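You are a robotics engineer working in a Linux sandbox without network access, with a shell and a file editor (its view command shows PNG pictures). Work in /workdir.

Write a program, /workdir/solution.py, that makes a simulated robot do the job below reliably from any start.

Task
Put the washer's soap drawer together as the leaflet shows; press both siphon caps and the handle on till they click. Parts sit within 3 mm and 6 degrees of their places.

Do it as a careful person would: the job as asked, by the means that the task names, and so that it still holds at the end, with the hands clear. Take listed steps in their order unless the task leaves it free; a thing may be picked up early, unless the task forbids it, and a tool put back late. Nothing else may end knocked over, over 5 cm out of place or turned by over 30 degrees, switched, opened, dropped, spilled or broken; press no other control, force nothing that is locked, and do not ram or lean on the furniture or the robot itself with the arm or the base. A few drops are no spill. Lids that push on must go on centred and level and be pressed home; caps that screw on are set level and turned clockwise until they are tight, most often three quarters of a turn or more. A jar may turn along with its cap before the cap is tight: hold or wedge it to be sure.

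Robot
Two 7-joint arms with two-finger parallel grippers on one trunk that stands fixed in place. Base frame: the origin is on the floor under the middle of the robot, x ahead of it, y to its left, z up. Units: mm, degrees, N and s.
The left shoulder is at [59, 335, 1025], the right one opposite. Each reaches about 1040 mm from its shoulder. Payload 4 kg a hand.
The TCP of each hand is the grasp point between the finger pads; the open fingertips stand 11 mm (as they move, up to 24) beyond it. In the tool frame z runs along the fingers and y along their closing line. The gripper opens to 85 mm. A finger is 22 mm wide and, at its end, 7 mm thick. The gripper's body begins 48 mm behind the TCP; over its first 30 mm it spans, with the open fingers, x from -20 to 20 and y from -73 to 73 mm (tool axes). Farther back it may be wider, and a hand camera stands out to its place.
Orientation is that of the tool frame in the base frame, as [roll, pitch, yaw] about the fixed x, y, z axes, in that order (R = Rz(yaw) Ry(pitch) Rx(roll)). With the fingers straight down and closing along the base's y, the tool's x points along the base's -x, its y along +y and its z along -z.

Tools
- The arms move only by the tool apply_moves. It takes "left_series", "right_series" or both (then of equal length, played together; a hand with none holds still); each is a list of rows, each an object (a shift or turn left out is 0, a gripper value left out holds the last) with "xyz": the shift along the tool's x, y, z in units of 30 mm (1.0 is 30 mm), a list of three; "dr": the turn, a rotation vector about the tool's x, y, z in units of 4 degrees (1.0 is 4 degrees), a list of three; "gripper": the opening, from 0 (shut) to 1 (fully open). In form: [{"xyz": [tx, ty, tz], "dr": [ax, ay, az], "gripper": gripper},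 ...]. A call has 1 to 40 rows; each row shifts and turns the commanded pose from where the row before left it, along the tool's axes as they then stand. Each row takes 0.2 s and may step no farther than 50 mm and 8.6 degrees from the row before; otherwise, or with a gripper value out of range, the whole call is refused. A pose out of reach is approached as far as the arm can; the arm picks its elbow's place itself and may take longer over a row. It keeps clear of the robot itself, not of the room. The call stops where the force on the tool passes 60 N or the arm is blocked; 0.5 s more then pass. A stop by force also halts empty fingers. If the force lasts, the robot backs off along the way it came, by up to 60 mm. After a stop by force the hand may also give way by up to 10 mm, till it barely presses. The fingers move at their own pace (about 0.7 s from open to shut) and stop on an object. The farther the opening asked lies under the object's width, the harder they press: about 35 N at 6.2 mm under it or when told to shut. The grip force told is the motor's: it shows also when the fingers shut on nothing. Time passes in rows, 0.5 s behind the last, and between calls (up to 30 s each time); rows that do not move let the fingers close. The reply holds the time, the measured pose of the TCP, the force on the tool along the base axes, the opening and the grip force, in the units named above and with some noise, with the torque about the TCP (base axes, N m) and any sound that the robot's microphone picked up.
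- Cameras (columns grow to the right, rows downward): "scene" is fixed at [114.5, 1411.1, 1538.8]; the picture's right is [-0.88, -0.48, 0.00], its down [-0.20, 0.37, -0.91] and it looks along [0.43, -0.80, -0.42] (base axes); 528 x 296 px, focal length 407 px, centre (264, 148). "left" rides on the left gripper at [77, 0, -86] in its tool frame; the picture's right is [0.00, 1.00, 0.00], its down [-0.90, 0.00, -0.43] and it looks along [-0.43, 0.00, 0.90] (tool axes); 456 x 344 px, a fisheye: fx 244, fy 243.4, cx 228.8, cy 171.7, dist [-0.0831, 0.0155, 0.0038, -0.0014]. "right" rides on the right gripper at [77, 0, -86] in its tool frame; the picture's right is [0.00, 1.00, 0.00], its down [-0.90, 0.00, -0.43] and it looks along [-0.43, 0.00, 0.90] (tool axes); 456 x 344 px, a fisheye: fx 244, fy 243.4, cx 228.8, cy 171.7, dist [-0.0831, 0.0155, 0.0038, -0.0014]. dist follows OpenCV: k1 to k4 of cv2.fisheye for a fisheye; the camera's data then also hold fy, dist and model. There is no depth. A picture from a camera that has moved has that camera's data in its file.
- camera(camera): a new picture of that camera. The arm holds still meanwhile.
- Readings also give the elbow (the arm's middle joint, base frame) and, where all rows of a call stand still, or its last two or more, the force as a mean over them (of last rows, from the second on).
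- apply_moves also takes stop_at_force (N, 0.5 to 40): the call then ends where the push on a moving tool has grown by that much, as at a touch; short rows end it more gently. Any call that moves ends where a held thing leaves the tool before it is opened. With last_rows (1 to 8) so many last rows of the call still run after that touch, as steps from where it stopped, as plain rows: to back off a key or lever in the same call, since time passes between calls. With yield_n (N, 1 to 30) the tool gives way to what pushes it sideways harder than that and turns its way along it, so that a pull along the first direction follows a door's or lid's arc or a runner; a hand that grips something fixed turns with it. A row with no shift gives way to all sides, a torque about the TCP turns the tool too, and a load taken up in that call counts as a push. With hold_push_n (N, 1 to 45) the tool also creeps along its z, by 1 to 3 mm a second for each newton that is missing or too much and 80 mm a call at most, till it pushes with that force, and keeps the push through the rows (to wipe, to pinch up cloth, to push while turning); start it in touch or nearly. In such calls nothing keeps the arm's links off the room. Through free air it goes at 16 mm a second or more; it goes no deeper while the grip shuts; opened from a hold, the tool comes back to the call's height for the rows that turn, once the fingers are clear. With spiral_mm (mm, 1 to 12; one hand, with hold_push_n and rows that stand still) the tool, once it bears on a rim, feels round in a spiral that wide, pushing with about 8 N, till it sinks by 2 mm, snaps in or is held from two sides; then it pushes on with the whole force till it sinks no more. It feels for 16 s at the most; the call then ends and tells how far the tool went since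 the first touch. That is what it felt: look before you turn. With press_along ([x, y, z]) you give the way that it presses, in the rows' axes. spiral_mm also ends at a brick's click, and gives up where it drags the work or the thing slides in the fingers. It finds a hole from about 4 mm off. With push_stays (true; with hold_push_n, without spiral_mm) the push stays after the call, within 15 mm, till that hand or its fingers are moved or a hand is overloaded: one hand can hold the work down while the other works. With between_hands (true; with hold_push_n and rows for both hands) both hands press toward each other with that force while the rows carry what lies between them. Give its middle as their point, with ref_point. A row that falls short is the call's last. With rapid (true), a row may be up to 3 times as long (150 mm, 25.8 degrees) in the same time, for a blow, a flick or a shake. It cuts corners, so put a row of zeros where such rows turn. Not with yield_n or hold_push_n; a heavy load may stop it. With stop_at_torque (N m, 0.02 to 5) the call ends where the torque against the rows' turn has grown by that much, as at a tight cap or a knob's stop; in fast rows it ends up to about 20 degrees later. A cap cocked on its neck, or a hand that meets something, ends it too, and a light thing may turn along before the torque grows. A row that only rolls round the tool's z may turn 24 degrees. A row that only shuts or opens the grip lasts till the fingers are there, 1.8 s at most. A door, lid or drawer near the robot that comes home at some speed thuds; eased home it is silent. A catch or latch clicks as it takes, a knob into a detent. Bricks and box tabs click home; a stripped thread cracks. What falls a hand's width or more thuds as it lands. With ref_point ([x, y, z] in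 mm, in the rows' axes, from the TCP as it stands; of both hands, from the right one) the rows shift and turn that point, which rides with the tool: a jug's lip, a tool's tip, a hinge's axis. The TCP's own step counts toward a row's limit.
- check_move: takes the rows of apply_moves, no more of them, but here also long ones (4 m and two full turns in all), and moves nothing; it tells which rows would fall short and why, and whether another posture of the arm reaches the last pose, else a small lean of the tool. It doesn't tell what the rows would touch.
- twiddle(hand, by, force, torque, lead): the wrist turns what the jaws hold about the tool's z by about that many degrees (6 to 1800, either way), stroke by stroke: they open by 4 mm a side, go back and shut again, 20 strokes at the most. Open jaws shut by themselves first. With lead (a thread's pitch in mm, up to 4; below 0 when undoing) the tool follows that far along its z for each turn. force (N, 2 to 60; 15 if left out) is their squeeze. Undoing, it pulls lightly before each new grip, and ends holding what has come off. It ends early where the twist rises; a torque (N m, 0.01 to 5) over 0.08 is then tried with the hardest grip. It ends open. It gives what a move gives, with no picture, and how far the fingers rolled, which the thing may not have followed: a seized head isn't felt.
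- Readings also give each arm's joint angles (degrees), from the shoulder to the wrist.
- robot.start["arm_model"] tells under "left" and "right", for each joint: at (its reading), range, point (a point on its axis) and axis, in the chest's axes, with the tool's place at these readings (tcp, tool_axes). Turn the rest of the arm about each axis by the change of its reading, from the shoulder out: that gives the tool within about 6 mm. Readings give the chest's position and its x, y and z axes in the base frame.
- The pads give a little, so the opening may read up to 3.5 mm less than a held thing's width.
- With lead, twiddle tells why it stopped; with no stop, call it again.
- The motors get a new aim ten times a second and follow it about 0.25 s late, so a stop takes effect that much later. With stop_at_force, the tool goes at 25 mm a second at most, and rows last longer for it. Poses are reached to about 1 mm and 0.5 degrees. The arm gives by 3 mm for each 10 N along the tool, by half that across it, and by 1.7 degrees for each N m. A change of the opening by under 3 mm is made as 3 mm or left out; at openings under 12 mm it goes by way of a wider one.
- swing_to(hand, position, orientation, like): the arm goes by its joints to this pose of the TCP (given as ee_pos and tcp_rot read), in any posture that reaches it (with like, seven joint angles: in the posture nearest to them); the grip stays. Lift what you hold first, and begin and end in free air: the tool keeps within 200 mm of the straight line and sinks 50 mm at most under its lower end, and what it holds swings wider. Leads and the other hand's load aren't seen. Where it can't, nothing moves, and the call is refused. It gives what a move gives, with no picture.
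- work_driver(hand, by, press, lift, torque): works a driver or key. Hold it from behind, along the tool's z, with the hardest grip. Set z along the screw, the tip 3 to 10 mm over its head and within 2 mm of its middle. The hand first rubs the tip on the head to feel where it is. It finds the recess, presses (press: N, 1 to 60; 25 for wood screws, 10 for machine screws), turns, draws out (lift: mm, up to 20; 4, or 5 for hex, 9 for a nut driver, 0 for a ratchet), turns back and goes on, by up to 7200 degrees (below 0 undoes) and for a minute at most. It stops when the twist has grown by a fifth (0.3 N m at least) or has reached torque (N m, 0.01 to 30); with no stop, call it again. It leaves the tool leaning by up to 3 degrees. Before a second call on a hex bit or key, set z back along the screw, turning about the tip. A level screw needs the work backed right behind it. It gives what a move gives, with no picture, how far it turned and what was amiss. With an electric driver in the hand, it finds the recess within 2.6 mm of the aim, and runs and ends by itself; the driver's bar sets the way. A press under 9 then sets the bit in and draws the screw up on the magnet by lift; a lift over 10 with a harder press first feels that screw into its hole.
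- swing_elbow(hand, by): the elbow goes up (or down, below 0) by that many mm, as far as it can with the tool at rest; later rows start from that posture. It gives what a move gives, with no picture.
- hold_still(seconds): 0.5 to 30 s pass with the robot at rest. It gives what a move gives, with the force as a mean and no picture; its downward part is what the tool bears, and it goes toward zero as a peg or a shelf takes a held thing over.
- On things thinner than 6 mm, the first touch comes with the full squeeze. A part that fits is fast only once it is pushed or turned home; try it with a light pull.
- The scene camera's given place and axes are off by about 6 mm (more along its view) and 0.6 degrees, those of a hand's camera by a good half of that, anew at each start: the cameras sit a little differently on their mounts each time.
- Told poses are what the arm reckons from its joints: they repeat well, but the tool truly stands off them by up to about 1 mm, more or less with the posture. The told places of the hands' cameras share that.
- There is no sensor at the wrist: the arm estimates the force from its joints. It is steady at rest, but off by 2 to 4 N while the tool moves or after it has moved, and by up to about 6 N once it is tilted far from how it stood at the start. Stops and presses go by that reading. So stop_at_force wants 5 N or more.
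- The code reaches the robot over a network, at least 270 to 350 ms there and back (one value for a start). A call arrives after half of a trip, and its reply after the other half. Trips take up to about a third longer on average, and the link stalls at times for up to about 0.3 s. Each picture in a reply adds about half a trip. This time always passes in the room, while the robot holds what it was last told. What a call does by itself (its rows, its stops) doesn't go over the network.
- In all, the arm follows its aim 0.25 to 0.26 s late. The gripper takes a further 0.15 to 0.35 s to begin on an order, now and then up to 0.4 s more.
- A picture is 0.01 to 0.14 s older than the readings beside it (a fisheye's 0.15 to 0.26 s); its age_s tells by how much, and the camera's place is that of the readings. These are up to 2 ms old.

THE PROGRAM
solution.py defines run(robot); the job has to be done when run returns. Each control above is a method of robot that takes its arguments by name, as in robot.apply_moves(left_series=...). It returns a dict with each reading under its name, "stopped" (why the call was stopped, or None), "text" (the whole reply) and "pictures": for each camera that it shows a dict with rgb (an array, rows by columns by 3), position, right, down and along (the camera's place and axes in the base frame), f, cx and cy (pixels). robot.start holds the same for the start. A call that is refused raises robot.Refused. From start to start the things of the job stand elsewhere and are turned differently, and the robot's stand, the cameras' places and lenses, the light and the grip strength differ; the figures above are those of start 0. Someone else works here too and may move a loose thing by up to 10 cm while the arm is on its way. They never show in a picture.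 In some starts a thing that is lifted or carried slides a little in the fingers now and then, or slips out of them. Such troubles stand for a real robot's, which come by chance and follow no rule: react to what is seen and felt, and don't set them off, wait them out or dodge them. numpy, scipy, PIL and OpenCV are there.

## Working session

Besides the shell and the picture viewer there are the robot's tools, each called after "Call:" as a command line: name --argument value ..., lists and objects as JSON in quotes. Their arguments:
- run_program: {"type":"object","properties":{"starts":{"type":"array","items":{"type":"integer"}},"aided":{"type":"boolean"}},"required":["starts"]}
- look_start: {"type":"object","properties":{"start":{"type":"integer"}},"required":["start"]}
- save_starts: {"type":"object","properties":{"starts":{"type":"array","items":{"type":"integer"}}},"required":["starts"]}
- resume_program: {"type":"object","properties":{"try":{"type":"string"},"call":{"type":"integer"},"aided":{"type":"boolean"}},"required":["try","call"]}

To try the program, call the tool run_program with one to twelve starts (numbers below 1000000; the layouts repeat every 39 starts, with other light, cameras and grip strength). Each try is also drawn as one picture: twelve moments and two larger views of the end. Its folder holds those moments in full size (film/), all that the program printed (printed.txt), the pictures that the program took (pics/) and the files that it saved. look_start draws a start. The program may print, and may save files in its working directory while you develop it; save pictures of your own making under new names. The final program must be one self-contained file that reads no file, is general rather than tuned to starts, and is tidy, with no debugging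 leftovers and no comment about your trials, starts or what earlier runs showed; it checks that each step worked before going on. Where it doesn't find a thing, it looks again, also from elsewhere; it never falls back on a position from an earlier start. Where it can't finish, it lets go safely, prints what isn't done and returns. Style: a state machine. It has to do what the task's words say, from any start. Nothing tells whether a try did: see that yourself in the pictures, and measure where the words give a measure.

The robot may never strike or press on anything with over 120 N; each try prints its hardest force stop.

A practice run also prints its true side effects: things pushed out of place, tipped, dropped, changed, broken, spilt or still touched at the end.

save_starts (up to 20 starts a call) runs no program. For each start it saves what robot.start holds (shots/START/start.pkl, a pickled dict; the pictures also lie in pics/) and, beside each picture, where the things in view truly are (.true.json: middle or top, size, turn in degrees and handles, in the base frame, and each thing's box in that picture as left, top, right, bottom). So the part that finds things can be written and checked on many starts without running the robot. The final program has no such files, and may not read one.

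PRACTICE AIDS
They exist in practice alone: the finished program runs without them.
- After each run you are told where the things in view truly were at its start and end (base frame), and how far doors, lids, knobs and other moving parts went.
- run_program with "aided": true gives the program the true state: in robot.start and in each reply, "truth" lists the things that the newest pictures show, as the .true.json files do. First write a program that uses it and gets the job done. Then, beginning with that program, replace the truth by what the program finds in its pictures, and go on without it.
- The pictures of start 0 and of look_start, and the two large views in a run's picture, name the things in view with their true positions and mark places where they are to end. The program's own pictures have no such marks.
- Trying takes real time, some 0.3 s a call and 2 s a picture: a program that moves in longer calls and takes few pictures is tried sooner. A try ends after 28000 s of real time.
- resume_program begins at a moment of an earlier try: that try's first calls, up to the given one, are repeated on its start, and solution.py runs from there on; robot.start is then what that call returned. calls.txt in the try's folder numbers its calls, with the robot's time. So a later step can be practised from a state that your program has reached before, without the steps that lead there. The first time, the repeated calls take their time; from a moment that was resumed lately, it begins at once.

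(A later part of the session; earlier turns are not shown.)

```bash
cd /workdir; cat src/20_shapes.py src/30_vision.py
```

```text
# ------------------------------------------------------------------ shapes

def spread(low, high, spacing):
    count = max(1, int(round((high - low) / spacing)))
    return low + (np.arange(count) + 0.5) * (high - low) / count, (high - low) / count


def circle(radius, spacing):
    turns, _ = spread(0, 2 * np.pi, min(spacing / radius, 0.5))
    return np.column_stack([np.cos(turns), np.sin(turns), 0 * turns])


class Shape:
    """Boxes (x0, x1, y0, y1, z0, z1), whose edges may be rounded, rods along z (x, y, z0, z1, radius)
    and the mouths of holes (middle, outward normal, radius)."""

    def __init__(self, boxes=(), rods=(), holes=(), spacing=3.0, rounding=0.0):
        self.boxes = np.sort(np.array(boxes, float).reshape(-1, 3, 2), axis=2)
        self.rods, self.holes, self.spacing, self.rounding = list(rods), list(holes), spacing, rounding
        spans = list(self.boxes) + [[(x - r, x + r), (y - r, y + r), (a, b)] for x, y, a, b, r in rods]
        self.low, self.high = np.min(spans, axis=(0, 2)), np.max(spans, axis=(0, 2))
        self.middle, self.size = (self.low + self.high) / 2, np.linalg.norm(self.high - self.low)
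        self.round = not len(self.boxes)

    def distance(self, points):
        """Signed distance of points from the surface."""
        best, axes = np.full(len(points), np.inf), np.ascontiguousarray(points.T)
        overs = [np.maximum(box[:, :1] - axes, axes - box[:, 1:]) for box in self.boxes]
        overs += [np.array([np.hypot(axes[0] - x, axes[1] - y) - r, np.maximum(a - axes[2], axes[2] - b)])
                  for x, y, a, b, r in self.rods]
        for over in overs:
            best = np.minimum(best, np.linalg.norm(np.maximum(over, 0), axis=0) + np.minimum(over.max(0), 0))
        return best

    def entry(self, eye, rays, grown=0.0):
        """How far each ray from the eye runs before it enters the shape."""
        def slabs(low, high, reciprocal):
            first, second = (low - grown - eye) * reciprocal, (high + grown - eye) * reciprocal
            return np.minimum(first, second), np.maximum(first, second)

        result = np.full(len(rays), np.inf)
        reciprocal = 1 / np.where(np.abs(rays) < 1e-9, 1e-9, rays)
        near, far = slabs(self.low, self.high, reciprocal)
        close = np.flatnonzero((near.max(1) < far.min(1)) & (far.min(1) > 0))
        rays, reciprocal, best = rays[close], reciprocal[close], result[close]
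        spans = []
        for box in self.boxes:
            near, far = slabs(box[:, 0] + 0.45 * self.rounding, box[:, 1] - 0.45 * self.rounding, reciprocal)
            spans.append((near.max(1), far.min(1)))
        for x, y, a, b, r in self.rods:
            near, far = slabs(np.full(3, a), np.full(3, b), reciprocal)
            start, square = eye[:2] - (x, y), (rays[:, :2] ** 2).sum(1) + 1e-12
            mid = -(rays[:, :2] @ start) / square
            half = np.sqrt(np.maximum(mid ** 2 - (start @ start - (r + grown) ** 2) / square, 0))
            spans.append((np.maximum(near[:, 2], mid - half), np.minimum(far[:, 2], mid + half)))
        for near, far in spans:
            best = np.where((near < far) & (near > 0), np.minimum(best, near), best)
        result[close] = best
        return result

    @cached_property
    def skin(self):
        """Points on the surface, and their normals scaled by the area each stands for."""
        points, normals = [], []
        for box, axis, side in itertools.product(self.boxes, range(3), (0, 1)):
            lines = [([box[k, side]], 1.0) if k == axis else spread(*box[k], self.spacing) for k in range(3)]
            points.append(np.array(list(itertools.product(*[line for line, _ in lines]))))
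            area = np.prod([step for _, step in lines])
            normals.append(np.tile(np.eye(3)[axis] * (2 * side - 1) * area, (len(points[-1]), 1)))
        for x, y, a, b, r in self.rods:
            heights, step = spread(a, b, self.spacing)
            ring = circle(r, self.spacing)
            points += [ring * r + (x, y, z) for z in heights]
            normals += [ring * 2 * np.pi * r / len(ring) * step] * len(heights)
            radii, step = spread(0, r, self.spacing)
            for radius, (z, sign) in itertools.product(radii, ((a, -1), (b, 1))):
                ring = circle(radius, self.spacing)
                points.append(ring * radius + (x, y, z))
                normals.append(np.tile(Z * sign * 2 * np.pi * radius / len(ring) * step, (len(ring), 1)))
        points, normals = np.vstack(points), np.vstack(normals)
        keep = self.distance(points + 0.1 * unit(normals)) > 0.05
        return points[keep], normals[keep]

    @cached_property
    def creases(self):
        """Points on the outer edges, with the normals of the faces that meet there and the edge's radius."""
        found = []
        for box, axis, i, j in itertools.product(self.boxes, range(3), (0, 1), (0, 1)):
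            a, b = (axis + 1) % 3, (axis + 2) % 3
            line, _ = spread(*box[axis] + (self.rounding, -self.rounding), self.spacing * 0.7)
            points = np.zeros((len(line), 3))
            points[:, axis], points[:, a], points[:, b] = line, box[a, i], box[b, j]
            found.append(np.broadcast_arrays(points, np.eye(3)[a] * (2 * i - 1), np.eye(3)[b] * (2 * j - 1), self.rounding))
        for x, y, a, b, r in self.rods:
            ring = circle(r, self.spacing * 0.5)
            found += [np.broadcast_arrays(ring * r + (x, y, z), ring, Z * sign, 0) for z, sign in ((a, -1), (b, 1))]
        points, first, second, radii = (np.vstack(column) for column in zip(*found))
        keep = np.all([self.distance(points + 0.2 * side) > 0.05
                       for side in (first + second, first - second, second - first)], axis=0)
        found = [(points[keep], first[keep], second[keep], radii[keep])]
        for middle, normal, r in self.holes:
            ring = circle(r, self.spacing * 0.5) @ frame_of(middle, normal, (1, 2, 3))[:3, :3].T
            found.append(np.broadcast_arrays(ring * r + middle, -ring, np.asarray(normal, float), 0))
        return [np.vstack(column) for column in zip(*found)]

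    @cached_property
    def hull(self):
        """Points that stand for the shape when it is kept clear of other things."""
        return np.vstack([self.skin[0], self.creases[0]])

    def edges(self, eye):
        """Edge points that face the eye, their directions, and which lie on the outline."""
        points, first, second, radii = self.creases
        facing = [((eye - points) * normal).sum(1) > 0 for normal in (first, second)]
        keep, outline, ways = facing[0] | facing[1], facing[0] ^ facing[1], np.cross(first, second)
        grazed = unit(np.cross(ways, eye - points)) * np.where(facing[0], 1, -1)[:, None]
        points = points + radii * (np.where(outline[:, None], grazed, unit(first + second)) - first - second)
        found = [(points[keep], ways[keep], outline[keep])]
        for x, y, a, b, r in self.rods:
            toward = np.r_[eye[:2] - (x, y), 0]
            share = min(r / (np.linalg.norm(toward) + 1e-9), 1.0)
            heights, _ = spread(a, b, self.spacing * 0.5)
            for sign in (-1, 1):
                normal = unit(toward) * share + np.cross(Z, unit(toward)) * sign * np.sqrt(1 - share ** 2)
                line = normal * r + (x, y, 0) + heights[:, None] * Z
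                line = line[self.distance(line + 0.2 * normal) > 0.05]
                found.append((line, np.tile(Z, (len(line), 1)), np.ones(len(line), bool)))
        return [np.concatenate(column) for column in zip(*found)]


class Lines:
    """Straight edges (x0, x1, y0, y1, z0, z1) that hide nothing."""

    def __init__(self, spans):
        ends = np.array(spans, float).reshape(-1, 1, 3, 2)
        self.points = (ends[..., 0] + (ends[..., 1] - ends[..., 0]) * np.linspace(0.15, 0.85, 12)[:, None]).reshape(-1, 3)
        self.ways = unit(ends[:, 0, :, 1] - ends[:, 0, :, 0]).repeat(12, axis=0)

    def entry(self, eye, rays, grown=0.0):
        return np.full(len(rays), np.inf)

    def edges(self, eye):
        return self.points, self.ways, np.ones(len(self.points), bool)


class Body:
    """A shape at a place in the base frame."""

    def __init__(self, shape, place, colour=None):
        self.shape, self.pose, self.colour = shape, place, colour

    @property
    def middle(self):
        return carry(self.pose, self.shape.middle)

    def entry(self, eye, rays, grown=0.0):
        return self.shape.entry(carry(inverse(self.pose), eye), rays @ self.pose[:3, :3], grown)


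def clearance(points, bodies, enough=12.0):
    """The least distance from the points to the bodies, told up to 'enough'."""
    least, columns = enough, np.vstack([points.T, np.ones(len(points))])
    for body in bodies:
        local, shape = inverse(body.pose)[:3] @ columns, body.shape
        near = ((local > shape.low[:, None] - least) & (local < shape.high[:, None] + least)).all(0)
        if near.any():
            least = min(least, shape.distance(local[:, near].T).min())
    return least


def mirrored(boxes, axis):
    boxes = np.array(boxes, float).reshape(-1, 3, 2)
    twins = boxes.copy()
    twins[:, axis] *= -1
    return [box.ravel() for box in np.vstack([boxes, twins])]


def cheeks(x, y, length, inner, outer, height, along=0):
    """Two blocks with a gap between them that runs along x (0) or y (1)."""
    spans = [[(-length / 2, length / 2), (side * inner, side * outer)] for side in (-1, 1)]
    return [(*np.add(span[along], x), *np.add(span[1 - along], y), *height) for span in spans]


# ------------------------------------------------------------------ the drawings of the kit
# The board's frame lies in the middle of its top, with the leaflet toward +x and the drawer's
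# front toward +y.  The frames of the parts lie in the middle of their feet.

NEAR_SLOTS, FAR_SLOTS, ROW = (20, -50), (40, -85), 34
POSTS = ((-ROW, 50), (-ROW, -15))
FLOOR, RIM, POST_TOP = 4.0, 56.0, 30.0
CAP_LENGTH, CAP_RADIUS = 38.0, 11.0
HOLE_HEIGHT, PEG_LENGTH = 45.0, 7.0
PLATE_RACKS = ((-15, -290), (85, -210), (-15, -210), (85, -290))

BOARD = Shape([(-140, 140, -340, 340, -10, 0)], spacing=6)
TABLE = Shape([(-155, 360, -385, 385, -40, -10)], spacing=20)
SURROUNDS = Shape(mirrored([(-155, 900, 530, 900, -40, 170), (260, 900, 370, 530, -40, 140)], 1), spacing=100)
RACKS = Shape(
    [box for x, y in PLATE_RACKS for box in cheeks(x, y, 40, 2.5, 8.5, (0, 12))]
    + [box for y in (-35, 65) for box in cheeks(-100, y, 30, 2.5, 8.5, (0, 12), along=1)]
    + [box for x in (-15, 115) for box in cheeks(x, 304, 24, 4.5, 10.5, (0, 14))]
    + [box for y in (-90, 50) for box in cheeks(55, y, 40, 71, 79, (0, 12), along=1)]
    + cheeks(60, 210, 94, 4, 12, (0, 10)) + [(*span, 206, 214, 0, 10) for span in ((13, 21), (29, 91), (99, 107))]
    + [(15, 95, -151, -143, 0, 12)])
SHEET_WITH_FRAME = Shape([(0, 4, -210, 210, 0, 298), (-0.4, 0, -200.5, 200.5, 7.5, 265)], spacing=8)
LEAFLET = Shape([(-1, 14, -211, 211, -1, 300)] + [(x, x + 56, -211, 211, 0.58 * x - 7, 0.58 * x + 33) for x in (0, 56, 112)],
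                spacing=8)
LEAFLET_STANDS = shift(160, 0, -3.6) @ turn(Y, 30)
SHELL = Shape(
    mirrored([(66, 70, -120, 120, 0, RIM)], 0) + mirrored([(-70, 70, 116, 120, 0, RIM)], 1)
    + [(-70, 70, -120, 120, 0, FLOOR), (-35, 35, 120, 124.5, 0, 54), (-45, 45, 124.5, 128, 0, 54),
       (-52, 52, 120, 128, 0, 5.5)]
    + [box for y in NEAR_SLOTS for box in cheeks(-63, y, 6, 2.5, 5.5, (FLOOR, 48))]
    + [box for y in FAR_SLOTS for box in cheeks(63, y, 6, 2.5, 5.5, (FLOOR, 48))]
    + [box for y in (-113, 113) for box in cheeks(0, y, 6, 2.5, 5.5, (FLOOR, 48), along=1)],
    rods=[(x, y, FLOOR, POST_TOP, 4.2) for x, y in POSTS])
SHELL_STANDS = shift(55, -20)
CAP = Shape(rods=[(0, 0, 0, CAP_LENGTH - 2, CAP_RADIUS), (0, 0, CAP_LENGTH - 2, CAP_LENGTH, CAP_RADIUS - 1.8)])
LONG_DIVIDER = Shape(
    [(-115.5, 115.5, -2, 2, 0, 52), (-33, 3, -2, 2, 52, 70)]
    + [box for x in NEAR_SLOTS for box in cheeks(x, 5, 6, 2.5, 5.5, (2, 45), along=1)]
    + [box for x in FAR_SLOTS for box in cheeks(x, -5, 6, 2.5, 5.5, (2, 45), along=1)])
TAB = (-12.5, 12.5, -2, 2, 48, 68)
PLATE = Shape([(-31.3, 31.3, -2, 2, 0, 48), TAB], spacing=2.5)
SIEVE = Shape([(-31.3, 31.3, -2, 2, 0, 7), TAB, (-31.3, 31.3, -2, 2, 41, 48)] + mirrored([(23.5, 31.3, -2, 2, 7, 41)], 0),
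              spacing=2.5)
COVER = Shape([(-47, 47, -35, 35, 6, 9), (-29.5, -3, -5.5, 5.5, 9, 26)] + mirrored([(42.5, 45.5, -30.5, 30.5, 0, 6)], 0)
              + mirrored([(-45.5, 45.5, 27.5, 30.5, 0, 6)], 1), holes=[((22, 0, 9), Z, 16), ((22, 0, 6), -Z, 16)])
PANEL = Shape(
    [(-80, 80, -4, 4, 0, 80)] + mirrored([(45.5, 50, -12, -4, 6, 54), (38.5, 50, -12, -8.5, 6, 54)], 0),
    holes=[((x, 4 * side, HOLE_HEIGHT), side * Y, 3.5) for x in (-35, 35) for side in (-1, 1)])
HANDLE = Shape([(-50, 50, -8, 8, 21, 35)], spacing=2.5, rounding=2.7,
               rods=[rod for x in (-35, 35) for rod in ((x, 0, PEG_LENGTH, 21, 7), (x, 0, 0, PEG_LENGTH, 2.8))])


# ------------------------------------------------------------------ the hand, in its tool frame

FULL_OPENING = 85.0
EYE = pose((77, 0, -86), np.column_stack([Y, heading(180, -25.5), heading(180, 64.5)]))
JAWS = Shape([(-11, 11, -30, 30, 0, 20)], spacing=7)
OPEN_PADS = Lines(mirrored([(-11.1, 8.4, 42.7, 42.7, 10.2, 10.2), (-11.1, -11.1, 42.7, 42.7, -25, 10.2),
                            (8.4, 8.4, 42.8, 51.3, 10.2, 10.2), (8.4, 8.4, 45.9, 45.9, -25, 10.2)], 1))


def fingertip(opening):
    """How far the fingertips stand beyond the TCP."""
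    return np.sqrt(57.0 ** 2 - (opening / 2 - 6.5) ** 2) - 33.0


@lru_cache(maxsize=None)
def hand_shape(opening):
    half, tip = opening / 2, fingertip(opening)
    knuckle, crank = np.array([half + 25, tip - 50]), np.array([56 + opening / 7, -64 - opening * 0.28])
    boxes = [(-11, 11, half, half + 7.5, tip - 37.5, tip), (-8, 8, half, half + 13, tip - 38, tip - 5),
             (-14, 14, half + 2, half + 17, tip - 50, tip - 37), (-14, 14, half + 2, half + 26, tip - 55, tip - 42)]
    for share in np.linspace(0, 1, 6):
        y, z = knuckle + (crank - knuckle) * share
        boxes.append((-14, 14, y - 7, y + 7, z - 7, z + 7))
        y, z = (half + 10) * (1 - share) + 13 * share, (tip - 55) * (1 - share) - 80 * share
        boxes.append((-19, 19, y - 7, y + 7, z - 7, z + 7))
    return Shape(mirrored(boxes, 1) + [(-20, 20, -28, 28, -70, -48), (-20, 20, -44, 44, -100, -62),
                                       (-59, -30, -16, 16, -122, -79), (62, 99, -17, 17, -115, -79),
                                       (35, 65, -17, 17, -126, -100), (35, 84, -47, 47, -168, -141)],
                 rods=[(0, 0, -320, -98, 42)], spacing=6)


# ------------------------------------------------------------------ pictures

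def play(shifts, turns, axes=np.eye(3)):
    """How far a pose may be off, along and about three axes."""
    return block_diag(axes * shifts, axes * turns)


STEADY_VIEW, LOOSE_MOUNT = play(0.35, 0.08), play((3, 3, 6), 0.4)
< truncated lines 275-292 >
...(points - eye, axis=1)
    seen = np.ones(len(points), bool)
    for body in bodies:
        seen[seen] = body.entry(eye, rays[seen], grown) > reach[seen] - 0.5
    return seen


class View:
    """A hand camera's picture, the place it was taken from, and the hands that hide part of it."""

    def __init__(self, picture, arm, tool, hands, steady=STEADY_VIEW):
        self.picture, self.rgb = picture, np.asarray(picture["rgb"], np.float32)
        self.focal = np.array([picture["f"], picture.get("fy", picture["f"])])
        self.centre = np.array([picture["cx"], picture["cy"]])
        self.lens = np.r_[np.asarray(picture["dist"], float)[::-1], 1.0]
        self.arm, self.told, self.hands = arm, tool @ EYE, hands
        self.drift, self.steady, self.casts = np.zeros(6), steady, {}

    @property
    def pose(self):
        return self.told @ nudge(self.arm.mount + self.drift)

    @property
    def eye(self):
        return self.pose[:3, 3]

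    def project(self, points):
        local = carry(inverse(self.pose), points)
        across = np.hypot(local[..., 0], local[..., 1]) + 1e-9
        theta = np.minimum(np.arctan2(across, local[..., 2]), 1.5)
        scale = theta * np.polyval(self.lens, theta ** 2) / across
        return self.centre + self.focal * local[..., :2] * scale[..., None]

    def rays(self, pixels):
        flat = (pixels - self.centre) / self.focal
        radius = np.linalg.norm(flat, axis=-1, keepdims=True) + 1e-9
        theta = radius
        for _ in range(8):
            theta = radius / np.polyval(self.lens, theta ** 2)
        return np.concatenate([flat / radius * np.sin(theta), np.cos(theta)], axis=-1) @ self.pose[:3, :3].T

    def framed(self, pixels, border=4):
        size = np.array(self.rgb.shape[1::-1])
        return (((pixels > border) & (pixels < size - 1 - border)).all(-1)
                & (np.linalg.norm((pixels - self.centre) / self.focal, axis=-1) < 0.95))

    def sees(self, points, bodies):
        """Which of the points lie in the picture with nothing in front of them."""
        seen = self.framed(self.project(points))
        seen[seen] = in_sight(self.eye, points[seen], self.hands, 1.5)
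        seen[seen] = in_sight(self.eye, points[seen], bodies)
        return seen

    @cached_property
    def grid(self):
        """Every second pixel of every second row."""
        rows, columns = self.rgb.shape[:2]
        return np.stack(np.meshgrid(np.arange(0.5, columns, 2), np.arange(0.5, rows, 2)), axis=-1)

    def depth(self, bodies, grown):
        """For each pixel, how far off the nearest of these bodies is."""
        nearest = np.full(self.grid.shape[:2], FAR_OFF, np.float32)
        for body in bodies:
            key = body.shape, body.pose.tobytes(), grown
            if key not in self.casts:
                self.casts[key] = body.entry(self.eye, self.rays(self.grid).reshape(-1, 3), grown).astype(np.float32)
            nearest = np.minimum(nearest, self.casts[key].reshape(nearest.shape))
        return nearest.repeat(2, 0).repeat(2, 1)

    def covered(self, bodies, grown):
        return self.depth(bodies, grown) < FAR_OFF

    @property
    def blind(self):
        return self.covered(self.hands, 1.0) | ~self.framed(self.grid, 0).repeat(2, 0).repeat(2, 1)

    def likeness(self, colour):
        """For each pixel, from -1 to 1, whether it has this colour."""
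        rgb = cv2.GaussianBlur(self.rgb, (0, 0), 0.6) / self.arm.white
        light = rgb.mean(2)
        red, green, blue = np.moveaxis(rgb / (3 * light[..., None] + 0.06), 2, 0)
        greenish, reddish, dusk = green - (red + blue) / 2, red - blue, np.maximum(0.2 - light, 0)
        margins = {
            "wood": ((reddish - 0.1) / 0.04, (light - 0.2) / 0.05),
            "blue": ((-reddish - 0.13) / 0.08,),
            "green": ((greenish - 0.1) / 0.03, (green - red - 0.04) / 0.03),
            "orange": ((red - green + 0.16 * light - 0.21) / 0.02, (reddish - 0.18) / 0.04, (light - 0.17) / 0.04),
            "black": ((0.12 + 2 * dusk - np.abs(reddish)) / 0.04, (0.02 + dusk - greenish) / 0.012, (0.52 - light) / 0.07),
            "grey": ((0.1 - np.abs(reddish)) / 0.04, (0.02 - greenish) / 0.012, (light - 0.16) / 0.05),
        }[colour]
        return np.clip(np.min(margins, axis=0), -1, 1).astype(np.float32)

    def evidence(self, colour, table, known):
        """The likeness over the table, left open at blurred borders and where a known body could pass for that colour."""
        result = cv2.morphologyEx(self.likeness(colour), cv2.MORPH_CLOSE, np.ones((3, 3)), iterations=2)
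        result = np.maximum(result, np.minimum(cv2.dilate(result, np.ones((3, 3))), 0))
        alike = self.covered([body for body in known if body.colour in (colour, "any")], 2.0)
        if colour == "black":  # grey in the shade is as dark as black in the light
            alike |= self.covered([body for body in known if body.colour == "grey"], 2.0) & (self.likeness("grey") > 0.9)
        on_table = self.covered([table], -7.0 if colour in ("grey", "black") else 14.0)
        result[self.blind | (result > 0) & (alike | ~on_table)] = 0
        return Evidence(self, result, self.depth(known, 0.5))

    def edges(self, body, bodies):
        """The edge points of a body that this picture can show, and their normals in it."""
        points, ways, outline = body.shape.edges(carry(inverse(body.pose), self.eye))
        world = carry(body.pose, points)
        seen = self.sees(world, bodies) & (np.linalg.norm(world - self.eye, axis=1) < 520)
        pixels = self.project(world)
        along = self.project(carry(body.pose, points + 0.5 * ways)) - pixels
        if (seen & outline).any():
            seen &= outline | (cKDTree(pixels[seen & outline]).query(pixels)[0] > 3.5)
        seen &= np.linalg.norm(along, axis=1) > 0.1
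        return points[seen], unit(along[seen])[:, ::-1] * (-1, 1)

    def nearest_edges(self, pixels, normals, reach):
        """Along each normal: how far off the likeliest edge lies, and how strong it is."""
        steps = np.arange(-reach - 1, reach + 1.01, 0.25)
        line = pixels[:, None] + normals[:, None] * steps[:, None]
        beside = (normals[:, ::-1] * (-1, 1))[:, None]
        profile = sum(sample(self.rgb, line + side * beside, cv2.INTER_CUBIC) for side in (-1, 0, 1)) / 3
        slope = np.linalg.norm(profile[:, 4:] - profile[:, :-4], axis=2) / np.sqrt(3)
        before, middle, after, steps = slope[:, :-2], slope[:, 1:-1], slope[:, 2:], steps[3:-3]
        merit = np.where((middle >= before) & (middle > after), middle * np.exp(-(steps / reach) ** 2), 0)
        best = np.arange(len(pixels)), merit.argmax(1)
        curve = np.minimum(before[best] - 2 * middle[best] + after[best], -1e-6)
        distance = steps[best[1]] + np.clip(0.125 * (before[best] - after[best]) / curve, -0.25, 0.25)
        return distance, np.where(merit[best] > 0, middle[best], 0)


def view_of_pads(views):
    """The mean of one camera's pictures, in which only its open fingers stay sharp, in the tool's frame."""
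    picture = dict(views[0].picture, rgb=np.mean([view.rgb for view in views], axis=0))
    return View(picture, views[0].arm, np.eye(4), [], STEADY_VIEW / 20)


def silhouette(view, colour):
    """A view in which the only edges are the borders of one colour."""
    twin = copy.copy(view)
    twin.rgb = np.repeat(cv2.GaussianBlur(view.likeness(colour), (0, 0), 1.0)[..., None] * 60, 3, axis=2)
    return twin


def fit_edges(views, free, fixed, others=(), reaches=(4, 3, 2, 1.5, 1.5), mounts=False):
    """Moves the free bodies ({body: its play}) and the cameras until the edges of the free and
    the fixed bodies lie on those in the pictures."""
    arms = list({view.arm.name: view.arm for view in views}.values()) if mounts else []
    owners = list(free) + list(views) + arms
    column = {owner: slice(6 * i, 6 * i + 6) for i, owner in enumerate(owners)}
    plays = block_diag(*free.values(), *[view.steady for view in views], *[LOOSE_MOUNT] * len(arms))
    stiffness = np.linalg.inv(plays @ plays.T)
    state = np.concatenate([np.zeros(6)] * len(free) + [view.drift for view in views] + [arm.mount for arm in arms])
    starts = {body: (pose(body.middle), pose(-body.middle) @ body.pose) for body in free}
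    bodies = list(free) + list(fixed)

    def leverage(frame, points, gradient):
        return np.hstack([gradient @ frame[:3, :3],
                          np.radians(np.cross(points - frame[:3, 3], gradient) @ frame[:3, :3])])

    for round_, reach in enumerate(reaches):
        if round_ % 2 == 0:
            edges = [(view, body, *view.edges(body, bodies + list(others))) for view in views for body in bodies]
        matches = []
        for view, body, points, normals in edges:
            if len(points):
                pixels = view.project(carry(body.pose, points))
                distance, strength = view.nearest_edges(pixels, normals, reach)
                matches.append((view, body, points, normals, pixels + normals * distance[:, None],
                                np.clip((strength - 3) / 15, 0, 1)))
        for _ in range(3):
            normal, pull = stiffness.copy(), -stiffness @ state
            for view, body, points, normals, targets, trust in matches:
                world = carry(body.pose, points)
                pixels = view.project(world[None] + np.vstack([np.zeros(3), np.eye(3) * 0.1])[:, None])
                miss = ((targets - pixels[0]) * normals).sum(1)
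                gradient = ((pixels[1:] - pixels[0]) * normals).sum(2).T / 0.1
                rows = np.zeros((len(points), len(state)))
                rows[:, column[view]] = -leverage(view.pose, world, gradient)
                if mounts:
                    rows[:, column[view.arm]] = rows[:, column[view]]
                if body in free:
                    rows[:, column[body]] = leverage(pose(body.middle), world, gradient)
                weight = 2 * trust / (1 + (miss / max(0.4, reach / 3)) ** 2) ** 2
                normal += rows.T @ (rows * weight[:, None])
                pull += rows.T @ (weight * miss)
            state = state + np.linalg.solve(normal, pull)
            for body, (pivot, start) in starts.items():
                body.pose = pivot @ nudge(state[column[body]]) @ start
            for view in views:
                view.drift = state[column[view]]
            for arm in arms:
                arm.mount = state[column[arm]]
    for body, (pivot, start) in starts.items():
        if body.shape.round:
            body.pose = body.pose @ turn(Z, -offset(pivot @ start, body.pose)[5])


def support(views, body, others):
    """The share of a body's edges that the pictures bear out, and how many were in sight."""
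    hits = []
    for view in views:
        points, normals = view.edges(body, [body] + list(others))
        if len(points):
            distance, strength = view.nearest_edges(view.project(carry(body.pose, points)), normals, 2)
            hits.extend((np.abs(distance) < 0.8) & (strength > 4))
    return (np.mean(hits) if hits else 0.0), len(hits)


def vote(seen, points):
    """The likeness that a picture shows at a two-dimensional array of points; 0 where something known hides them."""
    pixels, distance = seen.view.project(points), np.linalg.norm(seen.view.eye - points, axis=-1)
    return sample(seen.likeness, pixels) * (distance < sample(seen.depth, pixels, cv2.INTER_NEAREST) + 3)


def coverage(evidence, shape, poses):
    """For each pose of a shape: how much of it is seen in its colour, and how much in another (1 is all of it)."""
    points, normals = shape.skin
    every = max(1, len(points) // 300)
    picks = np.random.default_rng(0).permutation(len(points))[::every]
    world = points[picks] @ poses[:, :3, :3].transpose(0, 2, 1) + poses[:, None, :3, 3]
    normals = normals[picks] @ poses[:, :3, :3].transpose(0, 2, 1)
    right, wrong, usual = 0.0, 0.0, 0.0
    for seen in evidence:
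        toward = seen.view.eye - world
        area = np.maximum((toward * normals).sum(2), 0) / np.linalg.norm(toward, axis=2) ** 3
        votes = area * vote(seen, world)
        right, wrong = right + np.maximum(votes, 0).sum(1), wrong - np.minimum(votes, 0).sum(1)
        usual = usual + area.sum(1).mean()
    return right / usual, wrong / usual


def climb(merit, start, spreads, middle, rounds=6, count=80, settle=lambda poses: poses):
    """Random search for the pose of most merit near a start, by shifts along the base's axes and turns about 'middle'."""
    random, best = np.random.default_rng(1), start
    for round_ in range(rounds):
        steps = random.normal(size=(count, 6)) * np.asarray(spreads, float) * 0.7 ** round_
        steps[0] = 0
        pivot = pose(carry(best, middle))
        poses = settle(pivot @ nudge(steps) @ inverse(pivot) @ best)
        best = poses[merit(poses).argmax()]
    return best


def find_mount(view, pads):
    """Sets where a camera sits on its hand, by its picture of the finger pads."""
    tries = []
    for guess in itertools.product((-4, 0, 4), (-5, 0, 5), (-12, -6, 0, 6, 12)):
        view.arm.mount = np.r_[guess, 0.0, 0.0, 0.0]
        fit_edges([view], {}, [pads], reaches=(6, 4, 2), mounts=True)
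        tries.append((support([view], pads, [])[0], view.arm.mount))
    view.arm.mount = best_of(tries)[1]


def overhead(view, image, frame, xs, ys):
    """An image as it falls on the plane z = 0 of a frame; its rows run along x."""
    grid = np.stack(np.meshgrid(xs, ys, [0.0], indexing="ij"), axis=-1)[:, :, 0]
    return sample(image, view.project(carry(frame, grid)))


def find_board(views):
    """The board's rough pose: wood of its size, with the pale shell at its place on it."""
    cell = 8.0
    xs, ys = np.arange(0, 1100, cell), np.arange(-900, 900, cell)
    maps = [np.where(view.blind, 0, view.likeness("wood")).astype(np.float32) for view in views]
    across, along = np.meshgrid(np.arange(-36, 37) * cell, np.arange(-54, 55) * cell, indexing="ij")
    best = (-1.0, None)
    for height in np.arange(650, 851, 10.0):
        plan = sum(overhead(view, wood, shift(z=height), xs, ys) for view, wood in zip(views, maps))
        for yaw in range(-24, 25, 3):
            x, y, _ = np.moveaxis(carry(turn(Z, -yaw), np.stack([across, along, 0 * along], -1)), -1, 0)
            beyond = np.maximum(np.abs(x) - BOARD.high[0], np.abs(y) - BOARD.high[1])
            pattern = np.where(beyond < -30, 0.2, np.where(beyond < 0, 1.0, np.where(beyond < 30, -1.0, 0.0)))
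            pattern[(np.abs(x - SHELL_STANDS[0, 3]) < 60) & (np.abs(y - SHELL_STANDS[1, 3]) < 110)] = -0.5
            match = cv2.matchTemplate(plan, pattern.astype(np.float32), cv2.TM_CCORR) / np.abs(pattern).sum()
            row, column = np.unravel_index(match.argmax(), match.shape)
            if match.max() > best[0]:
                best = match.max(), shift(xs[row + 36], ys[column + 54], height) @ turn(Z, yaw)
    return best[1] if best[0] > 0.3 else None
```

```bash
cd /workdir; md5sum solution.py; cp solution.py tmp/clean_056.py
```

```text
a12cea44b7a130ff2acb135efe1c8148  solution.py
```

Call:
run_program --starts '[390,391,392,393,394,395,396,397,398,399,400,401]'

```text
start 390: the program ran to its end; ended at 1181 s after 489 calls; force stops 0; side effects: none; picture: runs/056_start390/film.png
truly, at the start (base frame, mm): long divider middle [528.0, 80.0, 785.0], turned -90.0 degrees; short divider middle [713.0, -110.0, 784.0], turned -90.0 degrees; gel flap middle [713.0, -190.0, 784.0], turned -90.0 degrees; sieve middle [613.0, -110.0, 784.0], turned -90.0 degrees; short divider middle [613.0, -190.0, 784.0], turned -90.0 degrees; softener cover middle [526.0, 282.0, 763.0], turned -107.0 degrees; front panel middle [678.0, 400.0, 790.0], turned 180.0 degrees; siphon cap middle [507.0, -72.0, 761.0], turned 44.0 degrees; siphon cap middle [785.0, -229.0, 756.0], turned -40.0 degrees; drawer handle middle [720.0, 464.0, 751.0], turned 160.0 degrees; soap drawer job board middle [628.0, 100.0, 752.0], turned -90.0 degrees; soap drawer shell middle [683.0, 84.0, 778.0], turned -90.0 degrees
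truly, at the end (base frame, mm): long divider middle [683.0, 79.0, 789.0], turned -90.0 degrees; short divider middle [650.0, 99.0, 788.0], turned -90.0 degrees; gel flap middle [718.0, 119.0, 788.0], turned -90.0 degrees; sieve middle [718.0, -7.0, 788.0], turned -90.0 degrees; short divider middle [650.0, 29.0, 788.0], turned -90.0 degrees; softener cover middle [650.0, 149.0, 813.0], turned -90.0 degrees; front panel middle [683.0, 208.0, 790.0], turned 180.0 degrees; siphon cap middle [650.0, 64.0, 775.0], turned -174.0 degrees; siphon cap middle [650.0, 129.0, 775.0], turned 89.0 degrees; drawer handle middle [683.0, 226.0, 795.0], turned 180.0 degrees
The drawer is put together.

start 391: the program ran to its end; ended at 1278 s after 514 calls; force stops 0; side effects: none; picture: runs/056_start391/film.png
truly, at the start (base frame, mm): long divider middle [528.0, -70.0, 785.0], turned -90.0 degrees; short divider middle [713.0, -260.0, 784.0], turned -90.0 degrees; gel flap middle [713.0, -340.0, 784.0], turned -90.0 degrees; sieve middle [613.0, -260.0, 784.0], turned -90.0 degrees; short divider middle [613.0, -340.0, 784.0], turned -90.0 degrees; softener cover middle [543.0, 149.0, 763.0], turned -144.0 degrees; front panel middle [678.0, 250.0, 790.0], turned 180.0 degrees; siphon cap middle [568.0, 19.0, 761.0], turned -14.0 degrees; siphon cap middle [636.0, -417.0, 751.0], turned 21.0 degrees; drawer handle middle [737.0, 159.0, 758.0], turned 94.0 degrees; soap drawer job board middle [628.0, -50.0, 752.0], turned -90.0 degrees; soap drawer shell middle [683.0, -66.0, 778.0], turned -90.0 degrees
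truly, at the end (base frame, mm): long divider middle [683.0, -71.0, 789.0], turned -90.0 degrees; short divider middle [649.0, -51.0, 788.0], turned -91.0 degrees; gel flap middle [718.0, -31.0, 788.0], turned -90.0 degrees; sieve middle [717.0, -157.0, 788.0], turned -90.0 degrees; short divider middle [649.0, -121.0, 788.0], turned -91.0 degrees; softener cover middle [649.0, -1.0, 813.0], turned -90.0 degrees; front panel middle [684.0, 58.0, 790.0], turned 180.0 degrees; siphon cap middle [649.0, -21.0, 775.0], turned 99.0 degrees; siphon cap middle [649.0, -86.0, 775.0], turned -134.0 degrees; drawer handle middle [684.0, 77.0, 795.0], turned 180.0 degrees
The drawer is put together.

start 392: the program ran to its end; ended at 1898 s after 772 calls; force stops 0; side effects: none; picture: runs/056_start392/film.png
truly, at the start (base frame, mm): long divider middle [528.0, -70.0, 785.0], turned -90.0 degrees; short divider middle [713.0, -260.0, 784.0], turned -90.0 degrees; gel flap middle [713.0, -340.0, 784.0], turned -90.0 degrees; sieve middle [613.0, -260.0, 784.0], turned -90.0 degrees; short divider middle [613.0, -340.0, 784.0], turned -90.0 degrees; softener cover middle [533.0, 176.0, 763.0], turned -90.0 degrees; front panel middle [678.0, 250.0, 790.0], turned 180.0 degrees; siphon cap middle [560.0, -289.0, 761.0], turned -13.0 degrees; siphon cap middle [498.0, -422.0, 751.0], turned -52.0 degrees; drawer handle middle [729.0, 304.0, 753.0], turned -13.0 degrees; soap drawer job board middle [628.0, -50.0, 752.0], turned -90.0 degrees; soap drawer shell middle [683.0, -66.0, 778.0], turned -90.0 degrees; soap drawer leaflet middle [885.0, -50.0, 873.0], turned -90.0 degrees
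truly, at the end (base frame, mm): long divider middle [684.0, -66.0, 789.0], turned -90.0 degrees; short divider middle [650.0, -46.0, 788.0], turned -90.0 degrees; gel flap middle [569.0, -87.0, 752.0], turned -89.0 degrees; sieve middle [718.0, -151.0, 788.0], turned -90.0 degrees; short divider middle [650.0, -116.0, 788.0], turned -90.0 degrees; softener cover middle [533.0, 176.0, 763.0], turned -90.0 degrees; front panel middle [678.0, 250.0, 790.0], turned 180.0 degrees; siphon cap middle [650.0, -16.0, 775.0], turned 53.0 degrees; siphon cap middle [650.0, -81.0, 775.0], turned 90.0 degrees; drawer handle middle [729.0, 304.0, 753.0], turned -13.0 degrees
take_stock: the siphon cap is nowhere to be seen
take: the short divider left the fingers
aim: the gel flap left the fingers
take: the fingers did not get hold of the gel flap
take: the fingers did not get hold of the gel flap
pass_on: the gel flap left the fingers
back_out: the gel flap does not go in
back_out: the gel flap does not go in
back_out: the gel flap does not go in
back_out: the gel flap does not go in
back_out: the gel flap does not go in
back_out: the gel flap does not go in
Not done: gel flap, softener cover, front panel, handle

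start 393: the program ran to its end; ended at 1180 s after 495 calls; force stops 0; side effects: none; picture: runs/056_start393/film.png
truly, at the start (base frame, mm): long divider middle [528.0, -20.0, 785.0], turned -90.0 degrees; short divider middle [713.0, -210.0, 784.0], turned -90.0 degrees; gel flap middle [713.0, -290.0, 784.0], turned -90.0 degrees; sieve middle [613.0, -210.0, 784.0], turned -90.0 degrees; short divider middle [613.0, -290.0, 784.0], turned -90.0 degrees; softener cover middle [539.0, 190.0, 763.0], turned 68.0 degrees; front panel middle [678.0, 300.0, 790.0], turned -180.0 degrees; siphon cap middle [619.0, -360.0, 751.0], turned 2.0 degrees; siphon cap middle [673.0, -242.0, 761.0], turned -2.0 degrees; drawer handle middle [528.0, 344.0, 757.0], turned -167.0 degrees; soap drawer job board middle [628.0, 0.0, 752.0], turned -90.0 degrees; soap drawer shell middle [683.0, -16.0, 778.0], turned -90.0 degrees; soap drawer leaflet middle [888.0, -21.0, 873.0], turned -90.0 degrees
truly, at the end (base frame, mm): long divider middle [684.0, -21.0, 789.0], turned -90.0 degrees; short divider middle [650.0, -1.0, 788.0], turned -90.0 degrees; gel flap middle [718.0, 19.0, 788.0], turned -90.0 degrees; sieve middle [718.0, -105.0, 788.0], turned -90.0 degrees; short divider middle [650.0, -71.0, 788.0], turned -90.0 degrees; softener cover middle [650.0, 49.0, 813.0], turned -90.0 degrees; front panel middle [684.0, 108.0, 790.0], turned -180.0 degrees; siphon cap middle [650.0, 29.0, 775.0], turned 131.0 degrees; siphon cap middle [650.0, -36.0, 775.0], turned 116.0 degrees; drawer handle middle [684.0, 127.0, 795.0], turned -180.0 degrees
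The drawer is put together.

start 394: the program ran to its end; ended at 1159 s after 479 calls; force stops 0; side effects: none; picture: runs/056_start394/film.png
truly, at the start (base frame, mm): long divider middle [428.0, 30.0, 785.0], turned -90.0 degrees; short divider middle [613.0, -160.0, 784.0], turned -90.0 degrees; gel flap middle [613.0, -240.0, 784.0], turned -90.0 degrees; sieve middle [513.0, -160.0, 784.0], turned -90.0 degrees; short divider middle [513.0, -240.0, 784.0], turned -90.0 degrees; softener cover middle [433.0, 276.0, 763.0], turned -90.0 degrees; front panel middle [578.0, 350.0, 790.0], turned 180.0 degrees; siphon cap middle [477.0, 9.0, 761.0], turned 36.0 degrees; siphon cap middle [468.0, -314.0, 751.0], turned -104.0 degrees; drawer handle middle [498.0, 278.0, 758.0], turned -91.0 degrees; soap drawer shell middle [583.0, 34.0, 778.0], turned -90.0 degrees; soap drawer job board middle [528.0, 50.0, 752.0], turned -90.0 degrees; soap drawer leaflet middle [785.0, 50.0, 873.0], turned -90.0 degrees
truly, at the end (base frame, mm): long divider middle [583.0, 29.0, 789.0], turned -90.0 degrees; short divider middle [550.0, 49.0, 788.0], turned 90.0 degrees; gel flap middle [618.0, 69.0, 788.0], turned 90.0 degrees; sieve middle [618.0, -56.0, 788.0], turned -90.0 degrees; short divider middle [550.0, -21.0, 788.0], turned -90.0 degrees; softener cover middle [550.0, 99.0, 813.0], turned -89.0 degrees; front panel middle [583.0, 158.0, 790.0], turned -180.0 degrees; siphon cap middle [550.0, 79.0, 775.0], turned 136.0 degrees; siphon cap middle [550.0, 14.0, 775.0], turned 61.0 degrees; drawer handle middle [583.0, 177.0, 795.0], turned -180.0 degrees
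The drawer is put together.

start 395: the program ran to its end; ended at 1210 s after 474 calls; force stops 0; side effects: none; picture: runs/056_start395/film.png
truly, at the start (base frame, mm): long divider middle [378.0, 30.0, 785.0], turned -90.0 degrees; short divider middle [563.0, -160.0, 784.0], turned -90.0 degrees; gel flap middle [563.0, -240.0, 784.0], turned -90.0 degrees; sieve middle [463.0, -160.0, 784.0], turned -90.0 degrees; short divider middle [463.0, -240.0, 784.0], turned -90.0 degrees; softener cover middle [377.0, 238.0, 763.0], turned 22.0 degrees; front panel middle [528.0, 350.0, 790.0], turned 180.0 degrees; siphon cap middle [640.0, -275.0, 751.0], turned -68.0 degrees; siphon cap middle [524.0, -312.0, 751.0], turned 167.0 degrees; drawer handle middle [541.0, 199.0, 758.0], turned -9.0 degrees; soap drawer shell middle [533.0, 34.0, 778.0], turned -90.0 degrees; soap drawer job board middle [478.0, 50.0, 752.0], turned -90.0 degrees; soap drawer leaflet middle [738.0, 51.0, 873.0], turned -90.0 degrees
truly, at the end (base frame, mm): long divider middle [534.0, 29.0, 789.0], turned -90.0 degrees; short divider middle [499.0, 49.0, 788.0], turned 90.0 degrees; gel flap middle [567.0, 69.0, 788.0], turned 90.0 degrees; sieve middle [568.0, -56.0, 788.0], turned -90.0 degrees; short divider middle [499.0, -21.0, 788.0], turned -90.0 degrees; softener cover middle [500.0, 98.0, 813.0], turned -90.0 degrees; front panel middle [534.0, 158.0, 790.0], turned -180.0 degrees; siphon cap middle [499.0, 79.0, 775.0], turned 90.0 degrees; siphon cap middle [500.0, 14.0, 775.0], turned 30.0 degrees; drawer handle middle [534.0, 177.0, 795.0], turned -180.0 degrees
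The drawer is put together.

start 396: the program ran to its end; ended at 1064 s after 433 calls; force stops 0; side effects: none; picture: runs/056_start396/film.png
truly, at the start (base frame, mm): long divider middle [428.0, 80.0, 785.0], turned -90.0 degrees; short divider middle [613.0, -110.0, 784.0], turned -90.0 degrees; gel flap middle [613.0, -190.0, 784.0], turned -90.0 degrees; sieve middle [513.0, -110.0, 784.0], turned -90.0 degrees; short divider middle [513.0, -190.0, 784.0], turned -90.0 degrees; softener cover middle [458.0, 280.0, 763.0], turned 90.0 degrees; front panel middle [578.0, 400.0, 790.0], turned 180.0 degrees; siphon cap middle [529.0, -260.0, 751.0], turned 160.0 degrees; siphon cap middle [419.0, -226.0, 761.0], turned 10.0 degrees; drawer handle middle [605.0, 343.0, 758.0], turned 5.0 degrees; soap drawer shell middle [583.0, 84.0, 778.0], turned -90.0 degrees; soap drawer job board middle [528.0, 100.0, 752.0], turned -90.0 degrees; soap drawer leaflet middle [785.0, 100.0, 873.0], turned -90.0 degrees
truly, at the end (base frame, mm): long divider middle [583.0, 79.0, 789.0], turned -90.0 degrees; short divider middle [549.0, 99.0, 788.0], turned 90.0 degrees; gel flap middle [618.0, 119.0, 788.0], turned -90.0 degrees; sieve middle [617.0, -6.0, 788.0], turned -90.0 degrees; short divider middle [550.0, 29.0, 788.0], turned -90.0 degrees; softener cover middle [550.0, 148.0, 813.0], turned -90.0 degrees; front panel middle [583.0, 208.0, 790.0], turned -180.0 degrees; siphon cap middle [549.0, 64.0, 775.0], turned -26.0 degrees; siphon cap middle [549.0, 129.0, 775.0], turned 55.0 degrees; drawer handle middle [583.0, 227.0, 795.0], turned 0.0 degrees
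The drawer is put together.

start 397: the program ran to its end; ended at 391 s after 242 calls; force stops 0; side effects: none; picture: runs/056_start397/film.png
truly, at the start (base frame, mm): long divider middle [478.0, -70.0, 785.0], turned -90.0 degrees; short divider middle [663.0, -260.0, 784.0], turned -90.0 degrees; gel flap middle [663.0, -340.0, 784.0], turned -90.0 degrees; sieve middle [563.0, -260.0, 784.0], turned -90.0 degrees; short divider middle [563.0, -340.0, 784.0], turned -90.0 degrees; softener cover middle [521.0, 134.0, 763.0], turned 103.0 degrees; front panel middle [628.0, 250.0, 790.0], turned 180.0 degrees; siphon cap middle [599.0, -420.0, 751.0], turned -110.0 degrees; siphon cap middle [691.0, -413.0, 751.0], turned -9.0 degrees; drawer handle middle [525.0, -64.0, 758.0], turned -101.0 degrees; soap drawer job board middle [578.0, -50.0, 752.0], turned -90.0 degrees; soap drawer shell middle [633.0, -66.0, 778.0], turned -90.0 degrees
truly, at the end (base frame, mm): long divider middle [478.0, -70.0, 785.0], turned -90.0 degrees; short divider middle [663.0, -260.0, 784.0], turned -90.0 degrees; gel flap middle [663.0, -340.0, 784.0], turned -90.0 degrees; sieve middle [563.0, -260.0, 784.0], turned -90.0 degrees; short divider middle [563.0, -340.0, 784.0], turned -90.0 degrees; softener cover middle [521.0, 134.0, 763.0], turned 103.0 degrees; front panel middle [628.0, 250.0, 790.0], turned 180.0 degrees; siphon cap middle [599.0, -420.0, 751.0], turned -110.0 degrees; siphon cap middle [691.0, -413.0, 751.0], turned -9.0 degrees; drawer handle middle [525.0, -64.0, 758.0], turned -101.0 degrees; soap drawer job board middle [578.0, -50.0, 752.0], turned -90.0 degrees; soap drawer shell middle [633.0, -66.0, 778.0],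 turned -90.0 degrees
survey: there is no place to look from
survey: there is no place to look from
survey: there is no place to look from
survey: there is no place to look from
survey: there is no place to look from
survey: there is no place to look from
survey: there is no place to look from
survey: there is no place to look from
survey: there is no place to look from
survey: there is no place to look from
Not done: siphon cap, siphon cap, long divider, short divider, short divider, sieve, gel flap, softener cover, front panel, handle

start 398: the program ran to its end; ended at 2233 s after 827 calls; force stops 0; side effects: none; picture: runs/056_start398/film.png
truly, at the start (base frame, mm): long divider middle [528.0, 30.0, 785.0], turned -90.0 degrees; short divider middle [713.0, -160.0, 784.0], turned -90.0 degrees; gel flap middle [713.0, -240.0, 784.0], turned -90.0 degrees; sieve middle [613.0, -160.0, 784.0], turned -90.0 degrees; short divider middle [613.0, -240.0, 784.0], turned -90.0 degrees; softener cover middle [555.0, 223.0, 763.0], turned 4.0 degrees; front panel middle [678.0, 350.0, 790.0], turned 180.0 degrees; siphon cap middle [591.0, -281.0, 761.0], turned 134.0 degrees; siphon cap middle [649.0, -210.0, 761.0], turned 18.0 degrees; drawer handle middle [588.0, 299.0, 758.0], turned -13.0 degrees; soap drawer job board middle [628.0, 50.0, 752.0], turned -90.0 degrees; soap drawer shell middle [683.0, 34.0, 778.0], turned -90.0 degrees
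truly, at the end (base frame, mm): long divider middle [683.0, 29.0, 789.0], turned -90.0 degrees; short divider middle [649.0, 49.0, 788.0], turned -90.0 degrees; gel flap middle [717.0, 70.0, 788.0], turned -91.0 degrees; sieve middle [717.0, -55.0, 788.0], turned -91.0 degrees; short divider middle [649.0, -21.0, 788.0], turned -90.0 degrees; softener cover middle [649.0, 99.0, 813.0], turned -90.0 degrees; front panel middle [683.0, 158.0, 790.0], turned 180.0 degrees; siphon cap middle [649.0, 14.0, 775.0], turned -19.0 degrees; siphon cap middle [649.0, 79.0, 775.0], turned 71.0 degrees; drawer handle middle [683.0, 177.0, 795.0], turned 180.0 degrees
aim: the short divider left the fingers
take: the gel flap left the fingers
The drawer is put together.

start 399: the program ran to its end; ended at 1176 s after 482 calls; force stops 0; side effects: none; picture: runs/056_start399/film.png
truly, at the start (base frame, mm): long divider middle [528.0, -120.0, 785.0], turned -90.0 degrees; short divider middle [713.0, -310.0, 784.0], turned -90.0 degrees; gel flap middle [713.0, -390.0, 784.0], turned -90.0 degrees; sieve middle [613.0, -310.0, 784.0], turned -90.0 degrees; short divider middle [613.0, -390.0, 784.0], turned -90.0 degrees; softener cover middle [532.0, 183.0, 763.0], turned 177.0 degrees; front panel middle [678.0, 200.0, 790.0], turned 180.0 degrees; siphon cap middle [687.0, -423.0, 761.0], turned 16.0 degrees; siphon cap middle [723.0, -358.0, 761.0], turned -159.0 degrees; drawer handle middle [716.0, 71.0, 758.0], turned 178.0 degrees; soap drawer shell middle [683.0, -116.0, 778.0], turned -90.0 degrees; soap drawer job board middle [628.0, -100.0, 752.0], turned -90.0 degrees; soap drawer leaflet middle [886.0, -90.0, 873.0], turned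 -90.0 degrees
truly, at the end (base frame, mm): long divider middle [684.0, -121.0, 789.0], turned -90.0 degrees; short divider middle [650.0, -101.0, 788.0], turned -90.0 degrees; gel flap middle [718.0, -81.0, 788.0], turned -89.0 degrees; sieve middle [718.0, -206.0, 788.0], turned -90.0 degrees; short divider middle [650.0, -170.0, 788.0], turned -90.0 degrees; softener cover middle [650.0, -52.0, 813.0], turned -90.0 degrees; front panel middle [685.0, 9.0, 790.0], turned 180.0 degrees; siphon cap middle [650.0, -71.0, 775.0], turned 30.0 degrees; siphon cap middle [650.0, -136.0, 775.0], turned -139.0 degrees; drawer handle middle [685.0, 27.0, 795.0], turned 180.0 degrees
The drawer is put together.

start 400: the program ran to its end; ended at 1334 s after 522 calls; force stops 0; side effects: none; picture: runs/056_start400/film.png
truly, at the start (base frame, mm): long divider middle [378.0, -70.0, 785.0], turned -90.0 degrees; short divider middle [563.0, -260.0, 784.0], turned -90.0 degrees; gel flap middle [563.0, -340.0, 784.0], turned -90.0 degrees; sieve middle [463.0, -260.0, 784.0], turned -90.0 degrees; short divider middle [463.0, -340.0, 784.0], turned -90.0 degrees; softener cover middle [381.0, 116.0, 763.0], turned -151.0 degrees; front panel middle [528.0, 250.0, 790.0], turned 180.0 degrees; siphon cap middle [339.0, -119.0, 761.0], turned 176.0 degrees; siphon cap middle [356.0, -414.0, 751.0], turned 108.0 degrees; drawer handle middle [373.0, 208.0, 758.0], turned 19.0 degrees; soap drawer job board middle [478.0, -50.0, 752.0], turned -90.0 degrees; soap drawer shell middle [533.0, -66.0, 778.0], turned -90.0 degrees; soap drawer leaflet middle [735.0, -50.0, 873.0], turned -90.0 degrees
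truly, at the end (base frame, mm): long divider middle [534.0, -71.0, 789.0], turned -90.0 degrees; short divider middle [500.0, -51.0, 788.0], turned -90.0 degrees; gel flap middle [568.0, -31.0, 788.0], turned -90.0 degrees; sieve middle [567.0, -156.0, 788.0], turned -90.0 degrees; short divider middle [500.0, -120.0, 788.0], turned -90.0 degrees; softener cover middle [500.0, -1.0, 813.0], turned -90.0 degrees; front panel middle [534.0, 58.0, 790.0], turned -180.0 degrees; siphon cap middle [500.0, -86.0, 775.0], turned 69.0 degrees; drawer handle middle [534.0, 77.0, 795.0], turned -180.0 degrees
aim: the front panel left the fingers
The drawer is put together.

start 401: the program ran to its end; ended at 1052 s after 455 calls; force stops 0; side effects: none; picture: runs/056_start401/film.png
truly, at the start (base frame, mm): long divider middle [428.0, -20.0, 785.0], turned -90.0 degrees; short divider middle [613.0, -210.0, 784.0], turned -90.0 degrees; gel flap middle [613.0, -290.0, 784.0], turned -90.0 degrees; sieve middle [513.0, -210.0, 784.0], turned -90.0 degrees; short divider middle [513.0, -290.0, 784.0], turned -90.0 degrees; softener cover middle [433.0, 226.0, 763.0], turned -90.0 degrees; front panel middle [578.0, 300.0, 790.0], turned 180.0 degrees; siphon cap middle [533.0, -333.0, 760.0], turned -25.0 degrees; siphon cap middle [394.0, -287.0, 761.0], turned -17.0 degrees; drawer handle middle [546.0, 171.0, 758.0], turned 155.0 degrees; soap drawer shell middle [583.0, -16.0, 778.0], turned -90.0 degrees; soap drawer job board middle [528.0, 0.0, 752.0], turned -90.0 degrees; soap drawer leaflet middle [785.0, 0.0, 873.0], turned -90.0 degrees
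truly, at the end (base frame, mm): long divider middle [583.0, -22.0, 789.0], turned -90.0 degrees; short divider middle [549.0, -1.0, 788.0], turned -90.0 degrees; gel flap middle [616.0, 18.0, 788.0], turned -89.0 degrees; sieve middle [618.0, -106.0, 788.0], turned -90.0 degrees; short divider middle [549.0, -71.0, 788.0], turned -90.0 degrees; softener cover middle [549.0, 48.0, 813.0], turned -90.0 degrees; front panel middle [583.0, 108.0, 790.0], turned -180.0 degrees; siphon cap middle [549.0, -36.0, 775.0], turned -50.0 degrees; siphon cap middle [549.0, 29.0, 775.0], turned 112.0 degrees; drawer handle middle [583.0, 127.0, 795.0], turned -180.0 degrees
The drawer is put together.
```

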